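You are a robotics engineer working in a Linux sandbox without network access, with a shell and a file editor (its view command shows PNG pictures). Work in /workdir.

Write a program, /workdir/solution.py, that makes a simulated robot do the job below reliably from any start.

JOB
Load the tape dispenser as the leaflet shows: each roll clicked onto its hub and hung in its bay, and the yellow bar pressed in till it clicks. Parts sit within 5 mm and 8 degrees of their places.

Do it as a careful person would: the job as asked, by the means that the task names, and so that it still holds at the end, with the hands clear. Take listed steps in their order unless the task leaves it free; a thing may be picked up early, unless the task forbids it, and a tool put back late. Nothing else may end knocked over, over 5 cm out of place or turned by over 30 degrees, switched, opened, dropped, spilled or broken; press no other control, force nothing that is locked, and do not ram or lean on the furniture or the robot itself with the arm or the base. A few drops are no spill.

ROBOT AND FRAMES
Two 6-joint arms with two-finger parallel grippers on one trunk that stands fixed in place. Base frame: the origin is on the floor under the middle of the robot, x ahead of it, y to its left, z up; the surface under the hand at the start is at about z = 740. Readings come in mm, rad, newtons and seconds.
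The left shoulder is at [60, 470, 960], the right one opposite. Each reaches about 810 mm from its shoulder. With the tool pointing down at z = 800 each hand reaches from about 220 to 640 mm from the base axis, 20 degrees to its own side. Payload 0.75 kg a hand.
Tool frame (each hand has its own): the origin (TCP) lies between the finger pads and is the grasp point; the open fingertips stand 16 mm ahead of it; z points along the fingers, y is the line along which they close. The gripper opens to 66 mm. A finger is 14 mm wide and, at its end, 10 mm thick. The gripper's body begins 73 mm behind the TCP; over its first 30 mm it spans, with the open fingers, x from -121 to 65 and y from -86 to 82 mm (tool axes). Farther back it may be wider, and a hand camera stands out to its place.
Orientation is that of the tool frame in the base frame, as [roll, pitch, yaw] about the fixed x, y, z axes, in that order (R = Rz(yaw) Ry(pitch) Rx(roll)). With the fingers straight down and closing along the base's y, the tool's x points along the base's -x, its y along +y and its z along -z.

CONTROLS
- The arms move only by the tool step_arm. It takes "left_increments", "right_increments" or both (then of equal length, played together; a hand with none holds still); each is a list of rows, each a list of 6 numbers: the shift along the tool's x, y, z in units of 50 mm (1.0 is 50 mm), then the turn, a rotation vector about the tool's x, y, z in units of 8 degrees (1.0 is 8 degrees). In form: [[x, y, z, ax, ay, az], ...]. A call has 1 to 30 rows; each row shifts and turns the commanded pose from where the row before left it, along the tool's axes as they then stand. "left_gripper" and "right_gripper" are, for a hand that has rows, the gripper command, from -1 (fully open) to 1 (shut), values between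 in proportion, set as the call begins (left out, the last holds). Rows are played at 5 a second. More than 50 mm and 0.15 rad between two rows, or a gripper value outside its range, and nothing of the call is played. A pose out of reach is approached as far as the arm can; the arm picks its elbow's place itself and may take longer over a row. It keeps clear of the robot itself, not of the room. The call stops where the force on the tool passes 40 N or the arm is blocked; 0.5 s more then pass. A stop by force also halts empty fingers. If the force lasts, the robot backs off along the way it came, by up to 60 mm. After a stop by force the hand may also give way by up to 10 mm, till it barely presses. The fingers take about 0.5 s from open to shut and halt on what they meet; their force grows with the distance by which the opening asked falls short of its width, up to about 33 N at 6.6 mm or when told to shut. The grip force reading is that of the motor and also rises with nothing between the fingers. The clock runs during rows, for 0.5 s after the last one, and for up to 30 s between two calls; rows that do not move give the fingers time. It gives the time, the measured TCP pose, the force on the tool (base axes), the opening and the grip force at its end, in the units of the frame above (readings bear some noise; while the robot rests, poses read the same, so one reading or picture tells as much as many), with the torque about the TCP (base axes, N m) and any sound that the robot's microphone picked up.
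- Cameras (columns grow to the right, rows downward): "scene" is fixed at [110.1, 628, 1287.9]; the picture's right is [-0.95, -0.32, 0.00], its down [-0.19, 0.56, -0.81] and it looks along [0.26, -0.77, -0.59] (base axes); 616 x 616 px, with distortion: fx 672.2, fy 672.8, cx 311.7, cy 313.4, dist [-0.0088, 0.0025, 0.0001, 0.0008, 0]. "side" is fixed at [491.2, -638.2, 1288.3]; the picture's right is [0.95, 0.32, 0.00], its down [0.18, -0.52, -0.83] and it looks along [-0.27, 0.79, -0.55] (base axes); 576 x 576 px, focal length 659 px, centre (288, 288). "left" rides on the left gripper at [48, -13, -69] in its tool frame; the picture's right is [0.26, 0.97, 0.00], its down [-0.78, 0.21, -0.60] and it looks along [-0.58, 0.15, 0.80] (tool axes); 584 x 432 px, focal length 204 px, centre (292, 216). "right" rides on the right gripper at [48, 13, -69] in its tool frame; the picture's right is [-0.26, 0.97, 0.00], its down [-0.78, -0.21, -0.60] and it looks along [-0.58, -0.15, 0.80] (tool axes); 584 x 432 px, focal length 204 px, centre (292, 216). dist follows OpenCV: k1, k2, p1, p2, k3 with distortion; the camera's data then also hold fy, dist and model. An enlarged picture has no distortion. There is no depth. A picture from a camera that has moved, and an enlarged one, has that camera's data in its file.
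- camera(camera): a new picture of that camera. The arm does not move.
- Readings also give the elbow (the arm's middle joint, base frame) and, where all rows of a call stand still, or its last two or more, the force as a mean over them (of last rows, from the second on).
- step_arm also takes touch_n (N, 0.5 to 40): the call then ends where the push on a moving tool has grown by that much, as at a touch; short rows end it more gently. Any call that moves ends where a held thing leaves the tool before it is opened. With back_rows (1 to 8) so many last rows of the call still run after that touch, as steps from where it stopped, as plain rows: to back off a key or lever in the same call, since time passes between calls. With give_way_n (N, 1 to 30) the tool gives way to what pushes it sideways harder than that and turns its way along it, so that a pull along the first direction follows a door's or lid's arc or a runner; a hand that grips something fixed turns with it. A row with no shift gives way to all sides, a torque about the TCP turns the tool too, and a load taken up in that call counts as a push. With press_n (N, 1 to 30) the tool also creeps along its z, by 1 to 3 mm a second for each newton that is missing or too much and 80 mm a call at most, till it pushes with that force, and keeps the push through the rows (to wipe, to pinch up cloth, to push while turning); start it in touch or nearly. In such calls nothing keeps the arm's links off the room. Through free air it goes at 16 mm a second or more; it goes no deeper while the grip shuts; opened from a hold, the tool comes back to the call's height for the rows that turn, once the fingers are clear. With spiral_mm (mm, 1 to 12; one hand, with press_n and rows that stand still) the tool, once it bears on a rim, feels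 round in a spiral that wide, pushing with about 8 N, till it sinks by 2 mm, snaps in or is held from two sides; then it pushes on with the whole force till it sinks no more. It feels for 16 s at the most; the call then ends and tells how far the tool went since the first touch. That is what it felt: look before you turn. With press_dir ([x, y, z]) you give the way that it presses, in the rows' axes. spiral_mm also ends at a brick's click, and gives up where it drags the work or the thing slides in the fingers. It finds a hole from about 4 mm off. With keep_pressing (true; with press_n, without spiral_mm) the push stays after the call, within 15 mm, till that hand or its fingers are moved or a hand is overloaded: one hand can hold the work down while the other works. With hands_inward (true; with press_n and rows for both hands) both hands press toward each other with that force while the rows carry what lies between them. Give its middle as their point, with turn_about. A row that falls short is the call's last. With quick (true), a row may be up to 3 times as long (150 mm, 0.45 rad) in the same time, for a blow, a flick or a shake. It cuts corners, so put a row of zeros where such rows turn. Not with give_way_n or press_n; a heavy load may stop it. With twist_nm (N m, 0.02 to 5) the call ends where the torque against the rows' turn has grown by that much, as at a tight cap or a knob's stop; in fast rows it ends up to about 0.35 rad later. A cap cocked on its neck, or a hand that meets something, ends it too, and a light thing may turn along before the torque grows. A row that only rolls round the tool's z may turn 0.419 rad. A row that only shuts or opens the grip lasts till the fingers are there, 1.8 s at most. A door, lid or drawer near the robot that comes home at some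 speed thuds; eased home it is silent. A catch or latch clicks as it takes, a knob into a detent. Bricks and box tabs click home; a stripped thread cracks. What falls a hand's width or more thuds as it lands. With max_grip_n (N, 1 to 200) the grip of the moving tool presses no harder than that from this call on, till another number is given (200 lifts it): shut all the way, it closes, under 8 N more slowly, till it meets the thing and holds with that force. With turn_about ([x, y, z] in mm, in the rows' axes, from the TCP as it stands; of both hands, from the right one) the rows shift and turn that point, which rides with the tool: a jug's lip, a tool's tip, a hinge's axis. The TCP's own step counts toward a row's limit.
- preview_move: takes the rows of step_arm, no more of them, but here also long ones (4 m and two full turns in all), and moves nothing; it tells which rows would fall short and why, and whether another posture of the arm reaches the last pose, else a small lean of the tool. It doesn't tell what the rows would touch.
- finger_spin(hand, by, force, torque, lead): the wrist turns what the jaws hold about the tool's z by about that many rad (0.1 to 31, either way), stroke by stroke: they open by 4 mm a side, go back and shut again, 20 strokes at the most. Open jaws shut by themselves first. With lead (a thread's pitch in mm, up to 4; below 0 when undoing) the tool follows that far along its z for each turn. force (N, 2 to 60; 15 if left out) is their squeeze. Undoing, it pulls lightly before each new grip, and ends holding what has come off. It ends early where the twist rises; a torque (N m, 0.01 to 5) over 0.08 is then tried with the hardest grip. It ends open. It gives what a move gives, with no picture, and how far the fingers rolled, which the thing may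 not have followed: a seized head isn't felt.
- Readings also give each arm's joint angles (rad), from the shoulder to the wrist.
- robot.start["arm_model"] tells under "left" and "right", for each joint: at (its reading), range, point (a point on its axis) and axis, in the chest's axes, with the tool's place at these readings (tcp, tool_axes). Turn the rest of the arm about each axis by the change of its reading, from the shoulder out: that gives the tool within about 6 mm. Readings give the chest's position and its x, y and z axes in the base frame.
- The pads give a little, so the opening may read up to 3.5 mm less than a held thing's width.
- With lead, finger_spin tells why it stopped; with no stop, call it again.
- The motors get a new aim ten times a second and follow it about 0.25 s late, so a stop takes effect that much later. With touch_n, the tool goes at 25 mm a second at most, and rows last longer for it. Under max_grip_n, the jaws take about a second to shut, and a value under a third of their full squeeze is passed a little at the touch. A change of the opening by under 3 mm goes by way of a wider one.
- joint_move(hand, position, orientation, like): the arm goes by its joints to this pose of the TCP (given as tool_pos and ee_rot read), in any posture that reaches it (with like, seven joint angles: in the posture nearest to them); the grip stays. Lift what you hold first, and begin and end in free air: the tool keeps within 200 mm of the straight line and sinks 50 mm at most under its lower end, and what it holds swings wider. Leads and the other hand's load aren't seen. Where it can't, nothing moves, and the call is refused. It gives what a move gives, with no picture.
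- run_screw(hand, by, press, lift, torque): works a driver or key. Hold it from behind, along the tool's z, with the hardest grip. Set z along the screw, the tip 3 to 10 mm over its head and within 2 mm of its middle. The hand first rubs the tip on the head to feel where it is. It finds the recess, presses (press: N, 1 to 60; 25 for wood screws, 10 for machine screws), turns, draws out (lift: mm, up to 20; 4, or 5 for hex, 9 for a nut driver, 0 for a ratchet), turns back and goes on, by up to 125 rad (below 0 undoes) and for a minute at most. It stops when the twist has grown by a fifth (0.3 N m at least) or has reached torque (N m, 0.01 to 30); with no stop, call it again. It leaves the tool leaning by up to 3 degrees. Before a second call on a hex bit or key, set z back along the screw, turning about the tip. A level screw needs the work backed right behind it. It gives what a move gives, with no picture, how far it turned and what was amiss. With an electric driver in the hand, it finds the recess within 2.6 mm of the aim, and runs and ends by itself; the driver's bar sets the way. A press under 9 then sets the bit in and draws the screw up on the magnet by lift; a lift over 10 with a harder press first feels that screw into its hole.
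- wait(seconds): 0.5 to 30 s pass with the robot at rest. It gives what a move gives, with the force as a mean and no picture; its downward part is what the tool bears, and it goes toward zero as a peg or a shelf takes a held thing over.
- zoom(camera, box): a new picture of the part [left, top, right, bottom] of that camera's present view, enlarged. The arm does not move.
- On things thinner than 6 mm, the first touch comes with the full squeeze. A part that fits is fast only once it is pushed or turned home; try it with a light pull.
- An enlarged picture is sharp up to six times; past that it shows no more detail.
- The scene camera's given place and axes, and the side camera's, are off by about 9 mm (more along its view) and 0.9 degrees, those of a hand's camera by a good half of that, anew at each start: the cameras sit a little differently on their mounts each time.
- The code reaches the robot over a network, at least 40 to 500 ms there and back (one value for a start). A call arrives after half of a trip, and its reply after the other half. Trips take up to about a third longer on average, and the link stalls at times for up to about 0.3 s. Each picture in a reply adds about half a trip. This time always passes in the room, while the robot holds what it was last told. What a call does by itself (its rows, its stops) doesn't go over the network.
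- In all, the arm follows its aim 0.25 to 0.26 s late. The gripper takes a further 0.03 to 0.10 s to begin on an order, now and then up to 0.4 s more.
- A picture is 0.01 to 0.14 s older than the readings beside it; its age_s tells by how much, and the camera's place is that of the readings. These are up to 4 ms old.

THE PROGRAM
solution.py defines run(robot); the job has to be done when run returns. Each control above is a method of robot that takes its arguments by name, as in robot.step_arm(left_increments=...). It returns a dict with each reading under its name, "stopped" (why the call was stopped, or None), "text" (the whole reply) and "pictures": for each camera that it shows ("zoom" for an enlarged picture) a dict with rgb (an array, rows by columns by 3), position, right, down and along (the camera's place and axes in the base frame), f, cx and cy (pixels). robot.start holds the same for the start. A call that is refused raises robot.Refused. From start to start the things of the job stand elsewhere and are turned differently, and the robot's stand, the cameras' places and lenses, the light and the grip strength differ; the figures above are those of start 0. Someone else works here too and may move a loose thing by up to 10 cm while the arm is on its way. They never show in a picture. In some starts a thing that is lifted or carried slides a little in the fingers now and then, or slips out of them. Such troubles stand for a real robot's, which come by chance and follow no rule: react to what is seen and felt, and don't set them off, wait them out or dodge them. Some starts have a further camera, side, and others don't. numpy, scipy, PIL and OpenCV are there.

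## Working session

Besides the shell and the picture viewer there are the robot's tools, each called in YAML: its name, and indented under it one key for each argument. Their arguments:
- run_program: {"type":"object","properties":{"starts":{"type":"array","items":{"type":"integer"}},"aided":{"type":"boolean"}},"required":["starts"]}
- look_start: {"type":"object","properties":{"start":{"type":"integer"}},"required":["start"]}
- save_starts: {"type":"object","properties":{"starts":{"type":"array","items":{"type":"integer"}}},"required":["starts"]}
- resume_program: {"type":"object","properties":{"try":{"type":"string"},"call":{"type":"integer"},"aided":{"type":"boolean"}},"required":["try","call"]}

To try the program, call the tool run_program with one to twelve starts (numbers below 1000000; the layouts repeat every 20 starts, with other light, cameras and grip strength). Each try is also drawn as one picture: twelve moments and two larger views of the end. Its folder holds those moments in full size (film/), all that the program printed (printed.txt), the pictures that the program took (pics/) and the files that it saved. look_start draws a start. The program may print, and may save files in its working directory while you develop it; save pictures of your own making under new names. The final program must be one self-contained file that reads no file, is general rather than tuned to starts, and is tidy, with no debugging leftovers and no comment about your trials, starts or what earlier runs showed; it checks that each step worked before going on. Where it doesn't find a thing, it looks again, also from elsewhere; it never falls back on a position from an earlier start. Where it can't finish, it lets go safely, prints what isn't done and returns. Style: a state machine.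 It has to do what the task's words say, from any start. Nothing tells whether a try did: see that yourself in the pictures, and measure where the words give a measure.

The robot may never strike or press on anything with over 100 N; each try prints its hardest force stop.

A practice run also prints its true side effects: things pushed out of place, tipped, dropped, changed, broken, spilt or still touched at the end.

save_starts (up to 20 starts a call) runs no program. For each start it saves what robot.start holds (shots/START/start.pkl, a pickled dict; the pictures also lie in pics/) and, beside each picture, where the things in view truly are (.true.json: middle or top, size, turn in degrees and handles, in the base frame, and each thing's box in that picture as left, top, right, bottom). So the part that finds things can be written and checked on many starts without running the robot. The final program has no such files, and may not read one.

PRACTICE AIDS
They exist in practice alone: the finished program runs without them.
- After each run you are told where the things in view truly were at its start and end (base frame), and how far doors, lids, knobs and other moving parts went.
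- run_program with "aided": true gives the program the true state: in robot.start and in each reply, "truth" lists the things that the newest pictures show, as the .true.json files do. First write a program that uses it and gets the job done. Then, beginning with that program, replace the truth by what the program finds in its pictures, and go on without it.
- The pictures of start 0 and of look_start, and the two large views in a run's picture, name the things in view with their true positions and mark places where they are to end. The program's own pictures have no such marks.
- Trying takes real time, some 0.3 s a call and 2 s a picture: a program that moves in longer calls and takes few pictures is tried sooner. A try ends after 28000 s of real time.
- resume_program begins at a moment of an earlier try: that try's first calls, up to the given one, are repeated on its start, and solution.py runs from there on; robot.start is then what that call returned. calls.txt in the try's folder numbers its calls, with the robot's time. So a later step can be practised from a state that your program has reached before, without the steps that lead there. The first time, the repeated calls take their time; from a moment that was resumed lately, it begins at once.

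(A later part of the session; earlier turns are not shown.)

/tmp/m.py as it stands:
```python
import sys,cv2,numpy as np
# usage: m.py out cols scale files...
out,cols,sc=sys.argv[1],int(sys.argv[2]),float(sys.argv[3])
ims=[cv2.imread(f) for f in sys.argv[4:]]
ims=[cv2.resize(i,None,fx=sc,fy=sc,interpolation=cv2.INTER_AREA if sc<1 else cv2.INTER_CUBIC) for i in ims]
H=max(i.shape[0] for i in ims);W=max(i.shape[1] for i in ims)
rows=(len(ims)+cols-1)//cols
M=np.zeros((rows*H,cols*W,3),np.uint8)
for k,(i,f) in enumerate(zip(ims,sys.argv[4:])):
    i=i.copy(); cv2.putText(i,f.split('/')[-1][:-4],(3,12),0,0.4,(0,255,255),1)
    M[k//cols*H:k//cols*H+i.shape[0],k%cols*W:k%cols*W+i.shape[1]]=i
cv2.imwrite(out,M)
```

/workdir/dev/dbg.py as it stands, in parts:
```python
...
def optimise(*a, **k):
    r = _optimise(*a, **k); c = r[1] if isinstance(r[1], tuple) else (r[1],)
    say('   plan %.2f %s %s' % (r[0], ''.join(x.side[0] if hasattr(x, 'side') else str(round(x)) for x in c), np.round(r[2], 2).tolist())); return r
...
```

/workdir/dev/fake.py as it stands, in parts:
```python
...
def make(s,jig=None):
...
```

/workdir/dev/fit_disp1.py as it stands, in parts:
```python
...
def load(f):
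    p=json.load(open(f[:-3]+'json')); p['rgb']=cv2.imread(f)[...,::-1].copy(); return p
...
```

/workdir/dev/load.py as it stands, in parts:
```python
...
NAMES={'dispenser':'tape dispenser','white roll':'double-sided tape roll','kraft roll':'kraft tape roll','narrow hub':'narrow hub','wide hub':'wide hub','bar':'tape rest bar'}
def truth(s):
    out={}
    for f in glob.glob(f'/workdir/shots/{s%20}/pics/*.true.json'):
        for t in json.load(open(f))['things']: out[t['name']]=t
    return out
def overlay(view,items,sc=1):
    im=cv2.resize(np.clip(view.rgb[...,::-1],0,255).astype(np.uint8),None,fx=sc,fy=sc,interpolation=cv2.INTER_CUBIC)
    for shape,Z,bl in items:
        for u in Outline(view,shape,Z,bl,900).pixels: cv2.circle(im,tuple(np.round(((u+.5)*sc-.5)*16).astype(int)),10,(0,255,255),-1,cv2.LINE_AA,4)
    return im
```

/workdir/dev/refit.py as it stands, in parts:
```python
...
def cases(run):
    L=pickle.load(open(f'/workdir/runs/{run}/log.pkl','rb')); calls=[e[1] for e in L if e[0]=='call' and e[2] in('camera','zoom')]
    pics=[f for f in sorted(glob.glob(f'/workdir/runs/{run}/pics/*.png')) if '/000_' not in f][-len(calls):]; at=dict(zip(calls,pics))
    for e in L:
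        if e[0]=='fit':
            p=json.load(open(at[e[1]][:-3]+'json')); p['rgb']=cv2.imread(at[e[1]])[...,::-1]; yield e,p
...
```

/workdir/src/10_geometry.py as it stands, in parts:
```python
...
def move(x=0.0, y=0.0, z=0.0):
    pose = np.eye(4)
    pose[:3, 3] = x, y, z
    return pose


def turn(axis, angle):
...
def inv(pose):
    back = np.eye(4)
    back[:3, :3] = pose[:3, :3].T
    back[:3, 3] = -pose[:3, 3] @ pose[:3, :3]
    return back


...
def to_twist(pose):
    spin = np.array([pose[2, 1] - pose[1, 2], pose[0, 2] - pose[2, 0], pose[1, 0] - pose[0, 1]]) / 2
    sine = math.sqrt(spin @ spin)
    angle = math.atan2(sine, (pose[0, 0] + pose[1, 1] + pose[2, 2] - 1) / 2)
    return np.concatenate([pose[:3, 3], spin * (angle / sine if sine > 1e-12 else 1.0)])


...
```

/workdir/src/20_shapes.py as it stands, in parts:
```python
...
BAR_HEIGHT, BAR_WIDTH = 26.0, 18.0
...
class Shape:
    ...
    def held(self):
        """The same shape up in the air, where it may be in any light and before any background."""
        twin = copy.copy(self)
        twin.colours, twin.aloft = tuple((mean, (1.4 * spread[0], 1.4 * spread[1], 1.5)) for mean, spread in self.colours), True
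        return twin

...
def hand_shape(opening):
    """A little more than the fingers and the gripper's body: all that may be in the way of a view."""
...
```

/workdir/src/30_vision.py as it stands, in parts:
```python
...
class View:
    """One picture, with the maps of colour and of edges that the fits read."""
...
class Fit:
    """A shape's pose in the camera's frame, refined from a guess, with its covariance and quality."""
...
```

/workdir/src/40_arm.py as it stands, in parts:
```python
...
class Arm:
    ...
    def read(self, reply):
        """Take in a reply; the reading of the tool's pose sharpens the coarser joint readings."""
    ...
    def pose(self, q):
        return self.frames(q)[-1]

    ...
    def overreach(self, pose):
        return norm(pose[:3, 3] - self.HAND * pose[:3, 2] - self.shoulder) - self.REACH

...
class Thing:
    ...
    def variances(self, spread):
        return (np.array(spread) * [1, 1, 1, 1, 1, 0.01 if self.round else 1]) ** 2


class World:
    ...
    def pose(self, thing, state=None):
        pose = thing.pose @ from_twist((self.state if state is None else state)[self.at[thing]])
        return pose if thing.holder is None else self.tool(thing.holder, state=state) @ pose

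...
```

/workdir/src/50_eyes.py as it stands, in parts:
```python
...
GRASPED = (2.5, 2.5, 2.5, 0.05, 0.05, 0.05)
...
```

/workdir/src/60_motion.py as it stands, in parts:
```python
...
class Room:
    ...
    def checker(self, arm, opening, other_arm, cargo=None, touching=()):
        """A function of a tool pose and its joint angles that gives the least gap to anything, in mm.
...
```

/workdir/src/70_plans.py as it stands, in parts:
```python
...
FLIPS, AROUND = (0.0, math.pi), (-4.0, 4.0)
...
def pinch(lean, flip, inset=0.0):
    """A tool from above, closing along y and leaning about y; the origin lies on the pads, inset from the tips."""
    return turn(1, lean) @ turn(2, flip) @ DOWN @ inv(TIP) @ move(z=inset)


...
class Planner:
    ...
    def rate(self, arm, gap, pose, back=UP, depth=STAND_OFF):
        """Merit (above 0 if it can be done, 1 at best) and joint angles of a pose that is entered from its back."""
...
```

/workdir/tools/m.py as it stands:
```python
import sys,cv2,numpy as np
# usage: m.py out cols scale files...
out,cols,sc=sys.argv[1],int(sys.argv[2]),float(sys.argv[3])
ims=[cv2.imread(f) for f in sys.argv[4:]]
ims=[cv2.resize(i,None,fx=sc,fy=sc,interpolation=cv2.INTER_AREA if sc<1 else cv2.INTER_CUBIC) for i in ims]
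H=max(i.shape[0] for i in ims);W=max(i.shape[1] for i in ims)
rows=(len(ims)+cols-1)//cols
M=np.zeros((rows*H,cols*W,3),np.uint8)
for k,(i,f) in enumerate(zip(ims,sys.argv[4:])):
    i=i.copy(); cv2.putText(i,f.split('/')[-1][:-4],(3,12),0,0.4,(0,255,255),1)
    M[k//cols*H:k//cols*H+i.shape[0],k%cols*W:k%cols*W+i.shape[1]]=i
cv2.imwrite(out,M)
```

```bash
cd /workdir; grep -v "stops so far" runs/018_start6/log.txt | sed -E 's/ +/ /g' | grep -v " is " | awk '$1>=14 && $1<=75' | cut -c1-200 | head -70;  grep -v "stops so far" runs/018_start6/log.txt | sed -E 's/ +/ /g' | awk '$1>=250 && $1<=275' | cut -c1-200 | head -50
```

```text
15 travel r 2 calls [0.24, -0.23, 1.76, 0.0, 1.62, 0.24] miss [ 0.7 -24.1 3.8 -0.7 -3.4 6.1] tool [ 336.7 -401. 1085.7]
17 travel l 2 calls [-0.82, 0.39, 1.02, 0.01, 1.43, -0.82] miss [-5.9 2. -3.4 5.6 4.7 -0.6] tool [ 418.4 86.7 1071.1]
19 track l dispenser True e0.80 c0.80 sh1.00 su3 [-1.2 10.3 -2.8 2.2 1.4 -2.1] sd [0.1 0.1 0.3 0.1 0.1 0.1]
20 track l narrow hub True e0.76 c0.95 sh1.00 su5 [-1.3 1.4 2.2 0.2 0.3 0.1] sd [0.2 0.1 0.3 0.1 0.2 1.1]
21 track l white roll True e0.85 c0.72 sh1.00 su6 [ 0.2 1.2 -1. 0.3 0.1 0.1] sd [0. 0. 0.2 0.1 0.1 0.6]
22 track l wide hub True e0.75 c0.87 sh0.96 su7 [-1.2 1.2 -0.7 0.2 0.2 0. ] sd [0.2 0.2 0.2 0.1 0.1 1.2]
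23 track l bar True e0.83 c0.36 sh1.00 su4 [ 0.4 -0.7 -1. -0.2 -0.2 0.1] sd [0.5 0.7 1.1 0.4 0.6 0.4]
23 cpu 10 
23 STATE pick_bar
23 plan 0.05 r3 [-37.49, -0.31, -0.24, 0.07]
25 travel l 2 calls [-0.24, -0.23, 1.76, -0.0, 1.62, -0.24] miss [ 1.3 -7.8 1.2 -1. -0.1 -1.7] tool [ 337.5 399.9 1080.6]
26 grip r 36.0 -> 36.1
28 travel r 2 calls [0.58, 1.05, 0.63, 0.17, 1.11, 1.99] miss [ 3. 1.2 6.7 1.2 -5.9 -5.8] tool [593.2 -85.5 836.2]
29 track r bar True e0.81 c0.50 sh1.00 su2 [-4.7 -2. -0.1 -0.1 -0.4 -0. ] sd [0.1 0.1 0.2 0.3 0.7 0.1]
30 step r [ 1.1 -2.2 -13.8] miss [ 0.1 -0.3 -0.7 0.1 0.2 -0.3] F [1. 0.1 2.7] 36.1
31 step r [ 1.1 -1.8 -13.1] miss [ 0.2 0.5 0.3 0.1 0.2 -0.1] F [1. 0.8 2.4] 36.1
32 step r [ 0.9 -2.7 -14.1] miss [-1. -0.8 -1.3 -0. 0.4 0. ] F [1.6 0.9 2.1] 36.1
33 track r bar True e0.84 c0.58 sh0.80 su2 [ 0.6 -0. 0.7 0.1 -0.4 -0. ] sd [0.1 0.1 0.2 0.2 0.4 0.1]
34 step r [ 0.5 0.6 -12.2] miss [-1.7 -1.8 -3.7 -0.4 0.6 -0.1] F [-9.9 -6.3 3. ] 36.1
35 step r [ 2.2 2.4 -8.5] miss [ 3.1 -0.6 10. 0. -0.5 0.4] F [-6.7 -8. 11.7] 36.1
36 step r [ -3.1 0.6 -10. ] miss [ 3.5 -0.3 10.1 0.6 -0.5 0.2] F [ 1.1 -2.6 15.3] 36.1
37 step r [ -3.5 0.3 -10.1] miss [ 3.6 -0.5 10.1 0.7 -0.6 -0. ] F [-12.4 -12.3 19.2] 36.1
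38 step r [ -3.6 0.5 -10.1] miss [ 3.8 -0.4 9.7 0.6 -0.4 0. ] F [-3.5 -7.2 22.1] 36.1
39 step r [-3.8 0.4 -9.7] miss [ 3.9 -0.7 9.7 0.7 -0.5 -0.3] F [-13. -12.7 26. ] 36.1
40 step r [-3.9 0.7 -9.7] miss [ 4.1 -0.6 9.8 0.6 -0.5 -0.3] F [-0.9 -5.5 30.9] 36.1
41 step r [-4.1 0.6 -9.8] miss [ 4. -0.7 9.8 0.7 -0.4 -0.3] F [-14.4 -13.6 28.6] 36.1
42 step r [-4. 0.7 -9.8] miss [ 4.1 -1. 9.6 0.6 -0.3 -0.6] F [-15.9 -16.2 29.8] 36.1
43 step r [-4.1 1. -9.6] miss [ 4.3 -0.8 9.5 0.7 -0.3 -0.6] F [-0.5 -7. 34.9] 36.1
44 step r [-4.3 0.8 -9.5] miss [ 4.3 -0.8 9.6 0.8 -0.3 -0.6] F [ -7.3 -10.3 35.9] 36.1
45 step r [-4.3 0.8 -9.6] miss [ 3.9 -1. 10.4 0.7 -0.4 -0.5] F [-0.7 -1.6 3.4] 36.1
45 cpu 7 
45 STATE recover
46 grip l 66.2 -> 66.2
47 grip r 36.0 -> 36.1
48 step r [ 0. 0. 18.9] miss [ -2.5 1.9 -12.4 -1. -0.3 0.1] F [ 3.9 3.2 -4.1] 36.1
49 step r [ 2.5 -1.9 31.3] miss [-3.5 2.9 -9.5 -0.7 -0.1 0.3] F [ 0.4 0.4 -3.1] 36.1
50 step r [ 3.5 -2.9 28.3] miss [-2. 2.8 -5.6 -0.3 -0.3 0.2] F [ 0.7 0.4 -3.7] 36.1
50 cpu 0 
50 STATE survey
52 travel r 2 calls [0.75, 0.35, 1.03, 0.0, 1.55, 0.75] miss [12. 14.4 21.5 -4.3 -3.1 2.1] tool [ 417.4 -130.3 1066.7]
54 track r dispenser True e0.71 c0.67 sh1.00 su1 [-1.4 1.8 -1.1 0.3 0.1 0.2] sd [0.1 0.1 0.2 0.1 0.1 0. ]
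55 track r narrow hub True e0.66 c0.89 sh1.00 su2 [-0.7 -1.5 1.2 -0.1 0.1 -0. ] sd [0.2 0.2 0.3 0.1 0.1 1.1]
56 track r white roll True e0.78 c0.37 sh0.89 su2 [ 0.3 0.5 -0.6 0.2 0.1 0.1] sd [0.1 0.2 0.2 0.1 0.1 0.6]
57 track r wide hub True e0.72 c0.94 sh0.90 su2 [-0.9 0.1 1.6 0.1 0.1 0. ] sd [0.2 0.1 0.3 0.1 0.1 1.1]
58 track r kraft roll True e0.75 c0.39 sh1.00 su2 [-0.3 -0.2 -0.9 -0.2 0.1 0. ] sd [0. 0. 0.1 0.1 0.1 0.5]
59 track r bar True e0.81 c0.44 sh1.00 su20 [-0.6 -1.1 0. -0.6 0.1 0.5] sd [0.3 0.5 0.8 0.4 0.7 0.4]
59 cpu 8 
59 STATE pick_bar
59 plan -0.03 r3 [-41.01, -0.32, -0.15, -0.14]
60 grip r 36.0 -> 36.1
62 travel r 2 calls [0.57, 1.06, 0.6, 0.17, 1.15, 2.21] miss [ 2.4 39.9 15.9 -4.3 -13.2 -1.6] tool [587.1 -94.4 808.1]
63 track r bar True e0.80 c0.48 sh0.81 su6 [ 0.4 -0.2 1.6 0.3 -0.8 0.5] sd [0.1 0.3 0.2 0.8 0.4 0. ]
64 step r [ 6.5 2.9 -12. ] miss [ -5.4 -1.5 -16.3 -0.7 1.2 0. ] F [3. 2.6 1.2] 36.1
64 cpu 4 
64 STATE recover
65 grip l 66.2 -> 66.2
66 grip r 36.0 -> 36.1
67 step r [ 0. 0. 15.1] miss [ -1.9 -2. -11.6 -1. 0.4 0. ] F [ 2.5 2.2 -3.6] 36.1
68 step r [ 1.9 2. 26.7] miss [ 0.1 1.3 -0.1 0. -0.2 0.1] F [ 3.7 2.6 -2.9] 36.1
68 cpu 0 
68 STATE survey
70 travel r 2 calls [0.75, 0.35, 1.03, 0.0, 1.55, 0.74] miss [ 7.9 -5.7 0.2 -1.1 3.2 6.4] tool [ 417.8 -132.1 1083.4]
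72 fit e0.29 c0.29 sh0.99
72 fit e0.34 c0.34 sh0.99
72 track r dispenser False e0.34 c0.34 sh0.99 su-1 [ -2.5 -20.2 -1.9 -3.6 -0.3 0.2] sd [0.1 0.1 0.3 0.1 0.1 0.1]
73 fit e0.76 c0.63 sh0.91
73 detect r dispenser True su1 [433.5 -34.6 740. 0. 0. -90.7]
74 track r narrow hub True e0.66 c0.89 sh1.00 su1 [ 1.3 -0.7 1.7 0. -0. -0. ] sd [0.2 0.2 0.3 0.1 0.1 1.1]
75 track r white roll True e0.77 c0.36 sh0.85 su2 [ 0.6 1.1 -1.2 0.2 0.1 -0. ] sd [0.1 0.2 0.3 0.1 0.1 0.7]
250 track r white reel True e0.71 c0.61 sh0.72 su0 [ 0.2 0.4 -0.1 -0.1 -0.1 0. ] sd [0.4 0.1 0.1 0.1 0.1 1.7]
251 track r wide hub True e0.71 c0.93 sh0.83 su1 [-1.3 0.4 1.7 -0.1 0. 0. ] sd [0.2 0.1 0.3 0.1 0.1 1.4]
252 track r kraft roll True e0.76 c0.46 sh1.00 su2 [-0.1 -0.3 -0.8 -0.2 0.1 0. ] sd [0.1 0.1 0.2 0.1 0.1 0.6]
253 track r bar True e0.77 c0.40 sh1.00 su14 [-1.2 0.5 -0.2 1. 2. 0. ] sd [0.2 0.1 0.5 0.2 0.4 0.1]
253 cpu 7 
253 is dispenser None [432. -35.9 785. ] [ -0. -0. -90.6] truth ([434.0, -36.0, 785.0], -91.0, 0)
253 is bar None [368.4 -34.4 806.9] [ 0.2 0.9 89.5] truth ([370.0, -35.0, 807.0], -91.0, 0)
253 is white reel None [450.2 0.8 811.4] [ -90.8 -62.6 -179.9] truth ([453.0, 2.0, 812.0], 179.0, 90)
253 is kraft roll None [ 392.7 -211.5 758. ] [-0.1 0.1 -0. ] truth ([394.0, -211.0, 758.0], 80.0, 0)
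253 is wide hub None [ 563.8 -179.1 799.1] [ 0. 0. -0.1] truth ([565.0, -180.0, 799.0], -90.0, 0)
253 STATE pick_roll
253 plan 0.99 r3 [0.0, -4.0, 2.87]
254 grip r 31.0 -> 30.5
256 travel r 2 calls [0.76, 0.4, 1.74, 0.01, 0.99, 0.04] miss [-0.1 -4.1 -1.8 -2.5 -2.9 3.7] tool [ 367.7 -174.8 854.2]
257 track r kraft roll True e0.75 c0.43 sh0.93 su1 [-0.7 -0.5 -0.2 0.1 0.1 -0.1] sd [0. 0. 0.1 0.1 0.1 0.4]
258 step r [ -0.6 -0.5 -15.4] miss [ 0.8 0.8 1.5 0.1 -0.2 -0. ] F [0.6 0.9 1.7] 30.5
259 step r [ -1.4 -1.3 -16.9] miss [ 0.4 0.2 0.4 0.1 -0.3 0.1] F [0.4 0.4 2.4] 30.5
260 step r [ -1. -0.7 -15.7] miss [-0.1 0.4 -0. 0.2 -0. 0.2] F [0.2 0.7 2.6] 30.5
261 track r kraft roll True e0.78 c0.46 sh0.83 su1 [-0.4 -0.1 -0.2 0. 0.1 0. ] sd [0. 0. 0. 0.1 0. 0.4]
262 step r [ -0.1 -0.2 -13.1] miss [ 0.5 -0.3 0.1 -0.2 0. 0.2] F [ 0. -1. 1.9] 30.5
263 step r [ -0.6 0. -13.1] miss [-0.1 0.2 -0.5 0.2 -0. 0.1] F [ 0.7 -0.3 2.5] 30.5
264 grip r 0 -> 11.9
265 step r [ 0. 0. 18.1] miss [ 0.7 0.8 0.9 0.2 -0.1 -0. ] F [ 1. 0. -4.4] 11.9
266 step r [-0.7 -0.8 17.3] miss [ 0.2 -0. 0.4 0.1 -0. -0. ] F [ 0.5 -0.4 -5.5] 11.9
267 step r [-0.2 0. 17.8] miss [-0.2 -0.5 0. 0. -0. 0. ] F [ 0.5 -0.1 -4.5] 11.9
268 step r [ 0.2 0.5 18.1] miss [ 0.1 -0.2 -0.4 0.1 -0.1 0. ] F [ 0.3 0.6 -4.1] 11.9
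268 cpu 7 
268 is dispenser None [432. -35.9 785. ] [ -0. -0. -90.6] truth ([434.0, -36.0, 785.0], -91.0, 0)
268 is bar None [368.4 -34.4 806.9] [ 0.2 0.9 89.5] truth ([370.0, -35.0, 807.0], -91.0, 0)
268 is white reel None [450.2 0.8 811.4] [ -90.8 -62.6 -179.9] truth ([453.0, 2.0, 812.0], 179.0, 90)
268 is kraft roll right [ 392.7 -212.1 829.9] [ 0. 0.1 130.8] truth ([396.0, -209.0, 827.0], 85.0, 0)
268 is wide hub None [ 563.8 -179.1 799.1] [ 0. 0. -0.1] truth ([565.0, -180.0, 799.0], -90.0, 0)
268 STATE set_roll
269 fit e0.43 c0.47 sh0.63
269 fit e0.42 c0.49 sh0.63
269 track r kraft roll False e0.42 c0.49 sh0.63 su-1 [ 0.1 -3.1 -1. -2.4 0.9 -0. ] sd [0.1 0. 0.1 0.1 0.1 0.7]
269 SETBACK set_roll the kraft roll is not where it was
269 cpu 3 
269 is dispenser None [432. -35.9 785. ] [ -0. -0. -90.6] truth ([434.0, -36.0, 785.0], -91.0, 0)
269 is bar None [368.4 -34.4 806.9] [ 0.2 0.9 89.5] truth ([370.0, -35.0, 807.0], -91.0, 0)
269 is white reel None [450.2 0.8 811.4] [ -90.8 -62.6 -179.9] truth ([453.0, 2.0, 812.0], 179.0, 90)
269 is kraft roll right [ 392.7 -212.1 829.8] [ 0. 0.1 130.8] truth ([396.0, -209.0, 827.0], 85.0, 0)
269 is wide hub None [ 563.8 -179.1 799.1] [ 0. 0. -0.1] truth ([565.0, -180.0, 799.0], -90.0, 0)
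269 STATE recover
270 grip l 23.4 -> 23.3
270 cpu 0 
270 is dispenser None [432. -35.9 785. ] [ -0. -0. -90.6] truth ([434.0, -36.0, 785.0], -91.0, 0)
270 is bar None [368.4 -34.4 806.9] [ 0.2 0.9 89.5] truth ([370.0, -35.0, 807.0], -91.0, 0)
270 is white reel None [450.2 0.8 811.4] [ -90.8 -62.6 -179.9] truth ([453.0, 2.0, 812.0], 179.0, 90)
270 is kraft roll right [ 393.4 -211.2 831.3] [ -0.2 0. 130.8] truth ([397.0, -209.0, 829.0], 85.0, 0)
```

```bash
cd /workdir; ls runs/018_start6/ov | tr '\n' ' '; python tools/m.py /tmp/a.png 2 1 runs/018_start6/ov/269.jpg runs/018_start6/ov/243.jpg
```

```text
006.jpg 007.jpg 008.jpg 009.jpg 010.jpg 011.jpg 012.jpg 013.jpg 019.jpg 020.jpg 021.jpg 022.jpg 023.jpg 029.jpg 033.jpg 054.jpg 055.jpg 056.jpg 057.jpg 058.jpg 059.jpg 063.jpg 072.jpg 073.jpg 074.jpg 075.jpg 076.jpg 077.jpg 078.jpg 082.jpg 086.jpg 094.jpg 098.jpg 101.jpg 103.jpg 117.jpg 123.jpg 127.jpg 135.jpg 139.jpg 142.jpg 154.jpg 158.jpg 162.jpg 172.jpg 176.jpg 180.jpg 189.jpg 192.jpg 196.jpg 200.jpg 208.jpg 214.jpg 217.jpg 243.jpg 249.jpg 250.jpg 251.jpg 252.jpg 253.jpg 257.jpg 261.jpg 269.jpg 276.jpg 277.jpg 278.jpg 282.jpg 283.jpg 284.jpg 285.jpg 288.jpg 293.jpg 294.jpg 295.jpg 299.jpg 300.jpg 301.jpg 302.jpg 305.jpg 310.jpg 311.jpg 312.jpg 316.jpg 317.jpg 318.jpg 319.jpg 322.jpg 327.jpg 328.jpg 329.jpg 333.jpg 334.jpg 335.jpg 336.jpg 339.jpg 344.jpg 345.jpg 346.jpg 350.jpg 351.jpg 352.jpg 353.jpg 356.jpg 361.jpg 362.jpg 363.jpg 367.jpg 368.jpg 369.jpg 370.jpg 373.jpg 378.jpg 379.jpg 380.jpg 384.jpg 385.jpg 386.jpg 387.jpg 390.jpg 395.jpg 396.jpg 397.jpg 401.jpg 402.jpg 403.jpg 404.jpg 407.jpg 412.jpg 413.jpg 414.jpg 418.jpg 419.jpg 420.jpg 421.jpg 424.jpg 429.jpg 430.jpg 431.jpg 435.jpg 436.jpg 437.jpg 438.jpg 441.jpg 446.jpg 447.jpg 448.jpg 452.jpg 453.jpg 454.jpg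 455.jpg 458.jpg 463.jpg 464.jpg 465.jpg 469.jpg 470.jpg 471.jpg 472.jpg 475.jpg 480.jpg 481.jpg 482.jpg 486.jpg 487.jpg 488.jpg 489.jpg 492.jpg 
```

View /tmp/a.png

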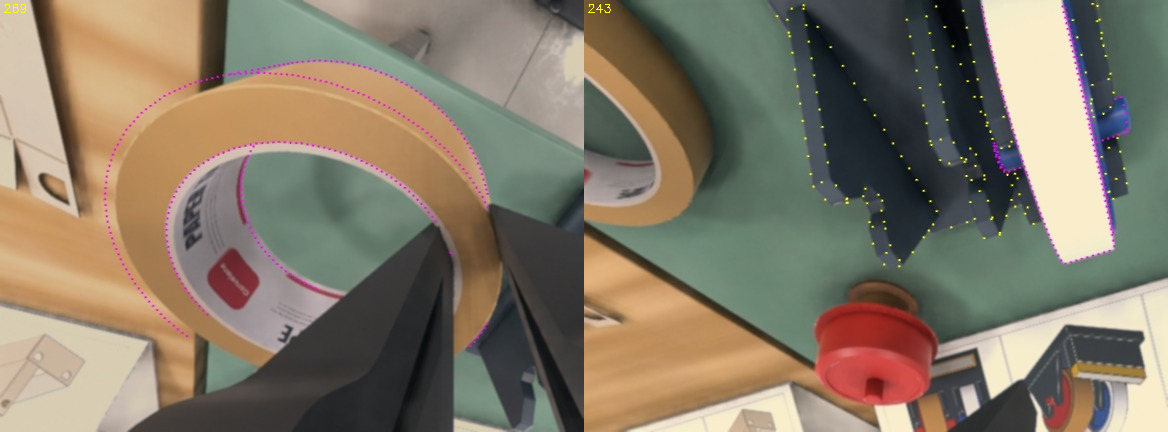

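```bash
cd /workdir; cat dev/load.py; cat > /tmp/t.py <<'E'
__name__='x'
exec(open('/workdir/dev/refit.py').read())
ims=[]
for e,p in cases('018_start6'):
    if e[1] in (269,):
        v=View(p,e[12]); t=TH[e[3]]
        bl=list(zip([hand_shape(o) for o in e[8]]+[TH[n].shape for n in e[11]],e[10]))
        ims.append(overlay(v,[(t.shape,e[4],bl)]))
        f=Fit(v,t.shape.held(),e[4],e[4],e[5]+np.diag(t.variances(GRASPED)),bl); print(f.edge,f.colour,to_twist(inv(e[4])@f.pose))
        ims.append(overlay(v,[(t.shape,f.pose,bl)]))
cv2.imwrite('/tmp/a.png',np.hstack(ims))
E
python /tmp/t.py; python tools/m.py /tmp/b.png 2 1 runs/018_start6/ov/029.jpg runs/018_start6/ov/033.jpg runs/018_start6/ov/063.jpg runs/018_start6/ov/072.jpg
```

```text
import sys,time,pickle,json,glob
exec(''.join(open(f).read() for f in sorted(glob.glob('/workdir/src/[1-8]*.py'))))
np.set_printoptions(precision=2,suppress=True,linewidth=200)
NAMES={'dispenser':'tape dispenser','white roll':'double-sided tape roll','kraft roll':'kraft tape roll','narrow hub':'narrow hub','wide hub':'wide hub','bar':'tape rest bar'}
def truth(s):
    out={}
    for f in glob.glob(f'/workdir/shots/{s%20}/pics/*.true.json'):
        for t in json.load(open(f))['things']: out[t['name']]=t
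    return out
def overlay(view,items,sc=1):
    im=cv2.resize(np.clip(view.rgb[...,::-1],0,255).astype(np.uint8),None,fx=sc,fy=sc,interpolation=cv2.INTER_CUBIC)
    for shape,Z,bl in items:
        for u in Outline(view,shape,Z,bl,900).pixels: cv2.circle(im,tuple(np.round(((u+.5)*sc-.5)*16).astype(int)),10,(0,255,255),-1,cv2.LINE_AA,4)
    return im
0.37665525 0.37211692584717826 [ 0.48 -2.01 -1.16 -0.01 -0.02 -0.  ]
```

View /tmp/a.png

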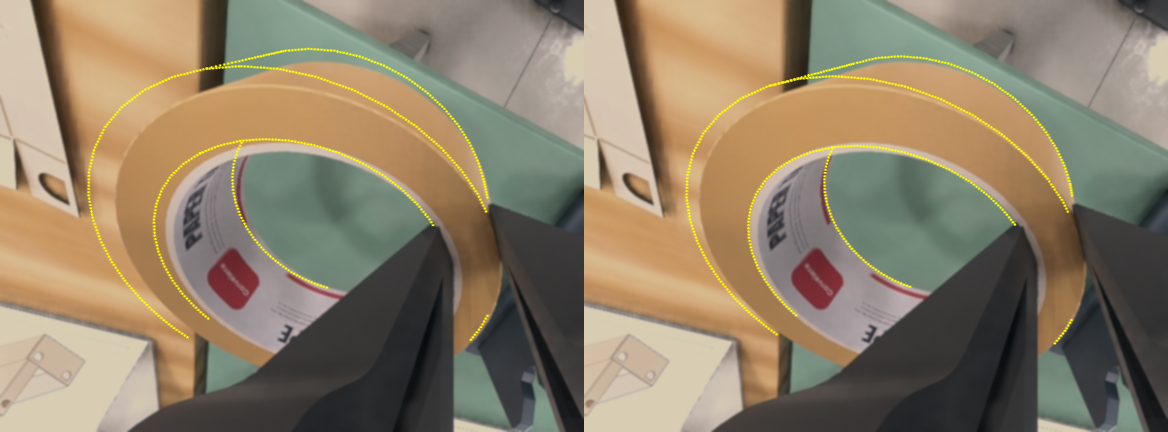

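View /tmp/b.png

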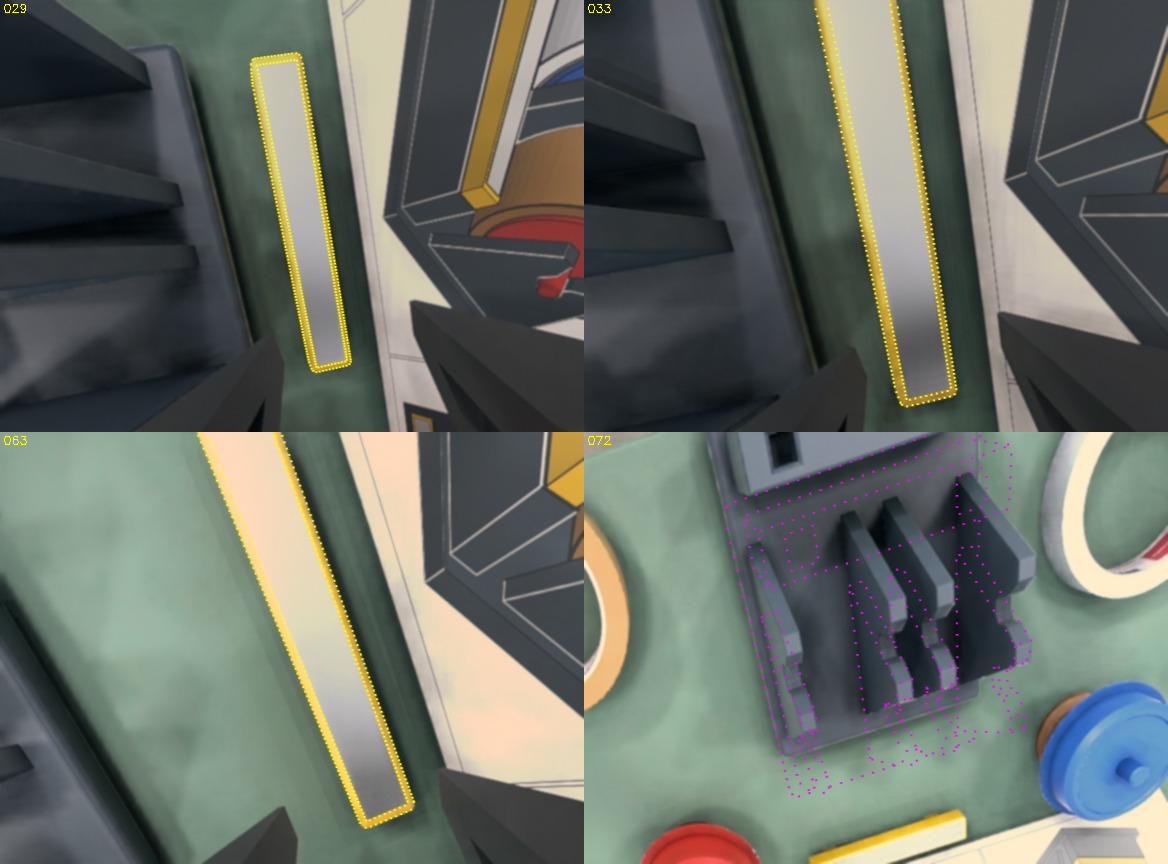

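```bash
cd /workdir; cat > /tmp/t.py <<'E'
exec(open('/workdir/dev/load.py').read())
for s in range(20):
    t=truth(s); 
    print(s,' '.join('%s(%d,%d;%d)'%(k[0]+k.split()[-1][0],*t[v]['centre'][:2],t[v].get('yaw',0)) if v in t else k+'?' for k,v in NAMES.items()))
print([ (k,v['centre'],v.get('size')) for k,v in truth(6).items()])
E
python /tmp/t.py; cat dev/plan_all.py; python tools/m.py /tmp/a.png 2 1 shots/6/pics/*scene.png runs/018_start6/film/*$(ls runs/018_start6/film | sed -n 2p); ls runs/018_start6/film shots/6/pics
```

```text
0 dd(373,8;-85) wr(328,180;-80) kr(331,-156;-79) nh(465,150;-90) wh(465,-130;-90) bb(500,13;-89)
1 dd(484,166;-95) wr(430,311;-92) kr(437,15;-86) nh(565,300;-90) wh(565,20;-90) bb(602,160;-90)
2 dd(377,64;-87) wr(351,226;-81) kr(336,-87;-173) nh(465,200;-90) wh(465,-80;-90) bb(500,71;-86)
3 dd(323,69;-178) wr(334,225;-90) kr(351,-87;-89) nh(465,200;-90) wh(465,-80;-90) bb(455,50;-75)
4 dd(419,107;-82) wr(399,259;2) kr(382,-63;-180) nh(515,250;-90) wh(515,-30;-90) bb(537,95;-90)
5 dd(481,51;-89) wr(436,203;-81) kr(408,-97;80) nh(565,200;-90) wh(565,-80;-90) bb(592,58;-94)
6 dd(485,-39;-91) wr(434,120;-76) kr(394,-211;80) nh(565,100;-90) wh(565,-180;-90) bb(598,-45;-91)
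7 dd(430,98;-91) wr(403,269;-88) kr(390,-54;-83) nh(515,250;-90) wh(515,-30;-90) bb(541,107;-88)
8 dd(404,3;-97) wr(362,158;-179) kr(357,-166;141) nh(515,150;-90) wh(515,-130;-90) bb(531,23;-79)
9 dd(380,11;-97) wr(341,169;-8) kr(318,-151;40) nh(465,150;-90) wh(465,-130;-90) bb(497,14;-91)
10 dd(424,110;-90) wr(385,273;-73) kr(382,-50;49) nh(515,250;-90) wh(515,-30;-90) bb(549,101;-98)
11 dd(371,71;-89) wr(349,217;-90) kr(328,-110;57) nh(465,200;-90) wh(465,-80;-90) bb(479,48;-89)
12 dd(319,73;-2) wr(358,233;-91) kr(345,-112;-81) nh(465,200;-90) wh(465,-80;-90) bb(419,65;-83)
13 dd(444,57;-93) wr(395,217;7) kr(373,-109;-160) nh(515,200;-90) wh(515,-80;-90) bb(552,60;-90)
14 dd(425,6;-86) wr(385,162;-156) kr(390,-220;-90) nh(515,150;-90) wh(515,-130;-90) bb(551,-5;-90)
15 dd(494,172;-93) wr(423,333;-89) kr(440,-15;-164) nh(565,300;-90) wh(565,20;-90) bb(602,160;-90)
16 dd(354,62;-89) wr(343,220;-6) kr(327,-95;-32) nh(465,200;-90) wh(465,-80;-90) bb(485,74;-97)
17 dd(424,110;-90) wr(382,269;37) kr(382,-51;-144) nh(515,250;-90) wh(515,-30;-90) bb(544,120;-83)
18 dd(404,62;86) wr(405,215;-92) kr(371,-94;104) nh(515,200;-90) wh(515,-80;-90) bb(541,84;-89)
19 dd(372,-34;-84) wr(328,131;-87) kr(354,-195;-91) nh(465,100;-90) wh(465,-180;-90) bb(499,-49;-89)
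[('tape dispenser', [485.0, -39.0, 785.0], [132.0, 160.0, 90.0]), ('narrow hub', [565.0, 100.0, 793.0], [85.0, 85.0, 56.0]), ('wide hub', [565.0, -180.0, 799.0], [85.0, 85.0, 68.0]), ('double-sided tape roll', [434.0, 120.0, 752.0], [98.0, 98.0, 24.0]), ('kraft tape roll', [394.0, -211.0, 758.0], [102.0, 102.0, 36.0]), ('tape rest bar', [598.0, -45.0, 753.0], [116.0, 18.0, 26.0]), ('kraft snack box lid lip', [395.0, -372.0, 744.0], None), ('kraft snack box left lid corner flap', [304.0, -372.0, 743.0], None), ('kraft snack box left lid tongue', [303.0, -408.0, 744.0], None), ('kraft snack box lid', [395.0, -445.0, 740.0], None), ('kraft snack box left lid skirt', [306.0, -446.0, 743.0], None), ('kraft snack box right lid corner flap', [486.0, -372.0, 743.0], None), ('kraft snack box right lid tongue', [487.0, -408.0, 744.0], None), ('strawberry drink', [412.0, 229.0, 782.0], [38.0, 38.0, 84.0]), ('kraft snack box right lid skirt', [484.0, -446.0, 743.0], None), ('mango drink', [482.0, 229.0, 782.0], [38.0, 38.0, 84.0])]
exec(open('/workdir/dev/fake.py').read())
_opt=optimise; NOTE=[]
def optimise(*a,**k):
    r=_opt(*a,**k); c=r[1]; c=c if isinstance(c,tuple) else (c,)
    NOTE.append('%.2f %s %s'%(r[0],''.join(getattr(x,'side',None)[0] if hasattr(x,'side') else str(round(x)) for x in c),np.round(r[2],2).tolist())); return r
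V='-v' in sys.argv
for s in map(int,[a for a in sys.argv[1:] if a[0]!='-']):
    j=make(s); t=time.time(); j.state='review'; line=[]
    try:
        while j.state:
            NOTE.clear(); st=j.state; j.state=getattr(j,st)()
            if NOTE and st!='review':
                if V: print('  ',st,NOTE[-1],round(time.time()-t))
                line.append(st[:6]+' '+' '.join(NOTE[-1].split()[:2]))
        r='ok'
    except Setback as e: r='FAIL %s %s %s'%(st,e,NOTE[-1:])
    print(s,r,'|'.join(line),round(time.time()-t),j.robot.n,flush=True)
runs/018_start6/film:
00_0s.png
01_42s.png
02_65s.png
03_101s.png
04_146s.png
05_207s.png
06_266s.png
07_371s.png
08_517s.png
09_673s.png
10_749s.png
11_847s.png

shots/6/pics:
000_left.json
000_left.png
000_left.true.json
000_right.json
000_right.png
000_right.true.json
000_scene.json
000_scene.png
000_scene.true.json
000_side.json
000_side.png
000_side.true.json
```

View /tmp/a.png

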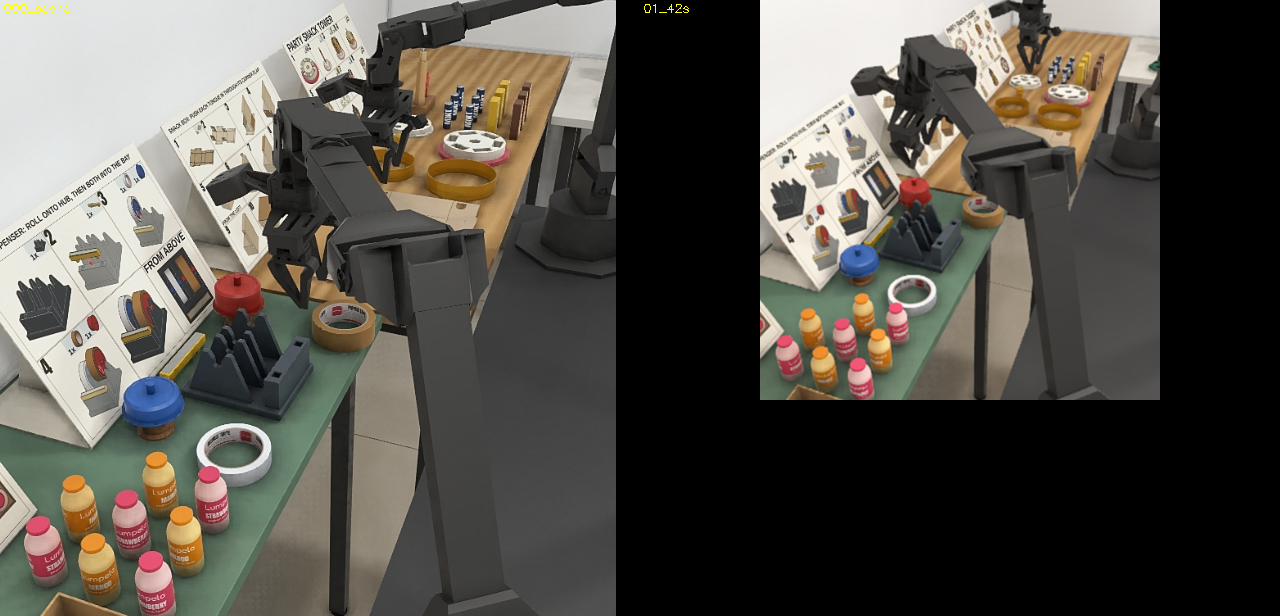

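```bash
cd /workdir; cat dev/fake.py; cat > /tmp/t.py <<'E'
exec(open('/workdir/dev/fake.py').read())
for s in map(int,sys.argv[1:]):
    j=make(s); planner=j.planner; bar=j.bar; lying=j.world.pose(bar)
    picking = {arm: planner.checker(arm, BAR_WIDTH + 14, touching=[bar]) for arm in j.arms}
    def grip(flip, along, lean, tilt=0.0, skew=0.0, up=0):
        return move(along, 0, 18 + up+3 * abs(math.sin(lean))) @ turn(2, skew) @ turn(0, tilt) @ pinch(lean, flip, 4)
    for name,b in (('now',[(-44, 44), (-0.7, 0.7), (-0.4, 0.4), (-0.35, 0.35),(0,.01)]),('end',[(-52, 52), (-1, 1), (-0.4, 0.4), (-0.01, 0.01),(0,3)]),('tilt',[(-52, 52), (-1, 1), (-0.7, 0.7), (-0.01, 0.01),(0,3)]),('skew',[(-52, 52), (-1, 1), (-0.4, 0.4), (-0.7, 0.7),(0,3)])):
        def merit(c,*h): return planner.rate(c[0],picking[c[0]],lying@grip(c[1],*h))[0]
        w,c,h=optimise(merit,list(itertools.product(j.arms,FLIPS)),b,40)
        P=lying@grip(c[1],*h); q=planner.rate(c[0],picking[c[0]],P)[1]
        print(s,name,'%.2f'%w,c[0].side,round(c[1]),h,'gap %.1f'%picking[c[0]](P,q),'over %.1f'%c[0].overreach(P),flush=True)
E
python /tmp/t.py 6 14 > /tmp/o1 & python /tmp/t.py 5 13 > /tmp/o2; wait; cat /tmp/o1 /tmp/o2
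```

```text
exec(open('/workdir/dev/load.py').read())
import traceback
class Fake:
    class Refused(Exception): pass
    def __init__(s,d):
        s.start=d; s.arms={h:Arm(h,d) for h in('left','right')}; s.op={'left':65.8,'right':65.8}; s.width={'left':0,'right':0}; s.n=0
        for a in s.arms.values(): a.aim=a.q+a.droop
    def reply(s):
        r=dict(stopped=None,text='',heard=None); s.n+=1
        for h,a in s.arms.items():
            q=a.aim-a.droop; T=a.pose(q)
            r.update({h+'_joint angles':np.insert(q*a.signs,2,0),h+'_tool_pos':T[:3,3],h+'_ee_rot':to_angles(T),h+'_opening':s.op[h],h+'_force':[0,0,0]})
        return r
    def wait(s,seconds): return s.reply()
    def joint_move(s,hand,position,orientation,like):
        a=s.arms[hand]; a.aim=np.delete(like,2)*a.signs; return s.reply()
    def step_arm(s,**k):
        for h,a in s.arms.items():
            rows=k.get(h+'_increments',[]); assert len(rows)<=30
            for r in rows:
                assert norm(r[:3])<=1 and norm(r[3:])<=1.07,r
                o=a.solve(a.pose(a.aim)@from_twist(np.array(r)*np.repeat([50,math.radians(8)],3)))
                if o: a.aim=min(o,key=lambda q:np.abs(q-a.aim).sum())
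            if h+'_gripper' in k: g=k[h+'_gripper']; s.op[h]=s.width[h] if g>=1 else 33*(1-g)
        return s.reply()
Arm.PLAY=np.full(6,1e-5)
def make(s,jig=None):
    d=pickle.load(open(f'/workdir/shots/{s}/start.pkl','rb')); f=Fake(d); j=Job(f); tr=truth(s)
    for t in j.things:
        if t.name in NAMES:
            x=tr[NAMES[t.name]]; T=move(*x['centre'][:2],x['foot_top_z'][0])@turn(2,math.radians(x['yaw']))
            if jig and t.name in jig: T=move(*jig[t.name][:2])@T@turn(2,jig[t.name][2])
            j.world.put(t,T,RESTING)
    j.room.mark_out([b.hub for b in j.bays])
    j.eyes.look=lambda arm,things,*a,**k:[]
    for a in j.arms: j.eyes.view(a,d['pictures'][a.side])
    j.inspected=True
    def push(thing,base,*a,old=j.push):
        r=old(thing,base,*a); j.world.put(thing,j.world.pose(base)@move(z=FLANGE_HIGH),RESTING); return r
    j.push=push
    def press(arm,force,depth): j.motion.clicks+=1; return True
    j.motion.press=press
    old=j.pick
    def pick(arm,gap,thing,grip,width,*a,**k): f.width[arm.side]=width; return old(arm,gap,thing,grip,width,*a,**k)
    j.pick=pick
    return j
6 now 0.16 right 3 [43.96  0.16  0.29  0.22  0.01] gap 0.5 over -13.9
6 end 0.29 right 0 [39.45  0.31  0.2   0.01  3.  ] gap 1.6 over -16.5
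6 tilt 0.30 right 0 [38.18  0.34  0.19 -0.01  2.95] gap 1.8 over -17.2
6 skew 0.44 right 0 [49.14  0.33  0.13 -0.28  1.45] gap 4.0 over -21.6
14 now 0.68 left 3 [-36.34  -0.32   0.37  -0.35   0.  ] gap 9.1 over -38.9
14 end 0.61 left 3 [-51.98  -0.4    0.14   0.     2.98] gap 7.6 over -31.4
14 tilt 0.62 left 3 [-51.99  -0.4    0.14  -0.     3.  ] gap 7.6 over -31.4
14 skew 0.76 left 0 [-47.53  -0.18   0.4   -0.46   3.  ] gap 11.1 over -41.8
5 now 0.59 left 3 [-38.22  -0.37   0.22   0.03   0.01] gap 6.9 over -30.7
5 end 0.62 left 3 [-39.51  -0.34   0.24   0.01   3.  ] gap 7.7 over -31.5
5 tilt 0.61 left 3 [-38.8   -0.34   0.24  -0.01   2.99] gap 7.5 over -31.1
5 skew 0.61 left 3 [-39.06  -0.34   0.24  -0.     3.  ] gap 7.5 over -31.1
13 now 0.59 left 0 [-19.56  -0.39   0.17  -0.34   0.01] gap 6.9 over -29.7
13 end 0.60 left 0 [-25.1   -0.32   0.05  -0.     2.99] gap 7.0 over -26.9
13 tilt 0.61 left 0 [-24.47  -0.32   0.06  -0.01   3.  ] gap 7.1 over -27.0
13 skew 0.75 left 0 [-44.92  -0.27  -0.15   0.7    2.89] gap 10.4 over -35.9
```

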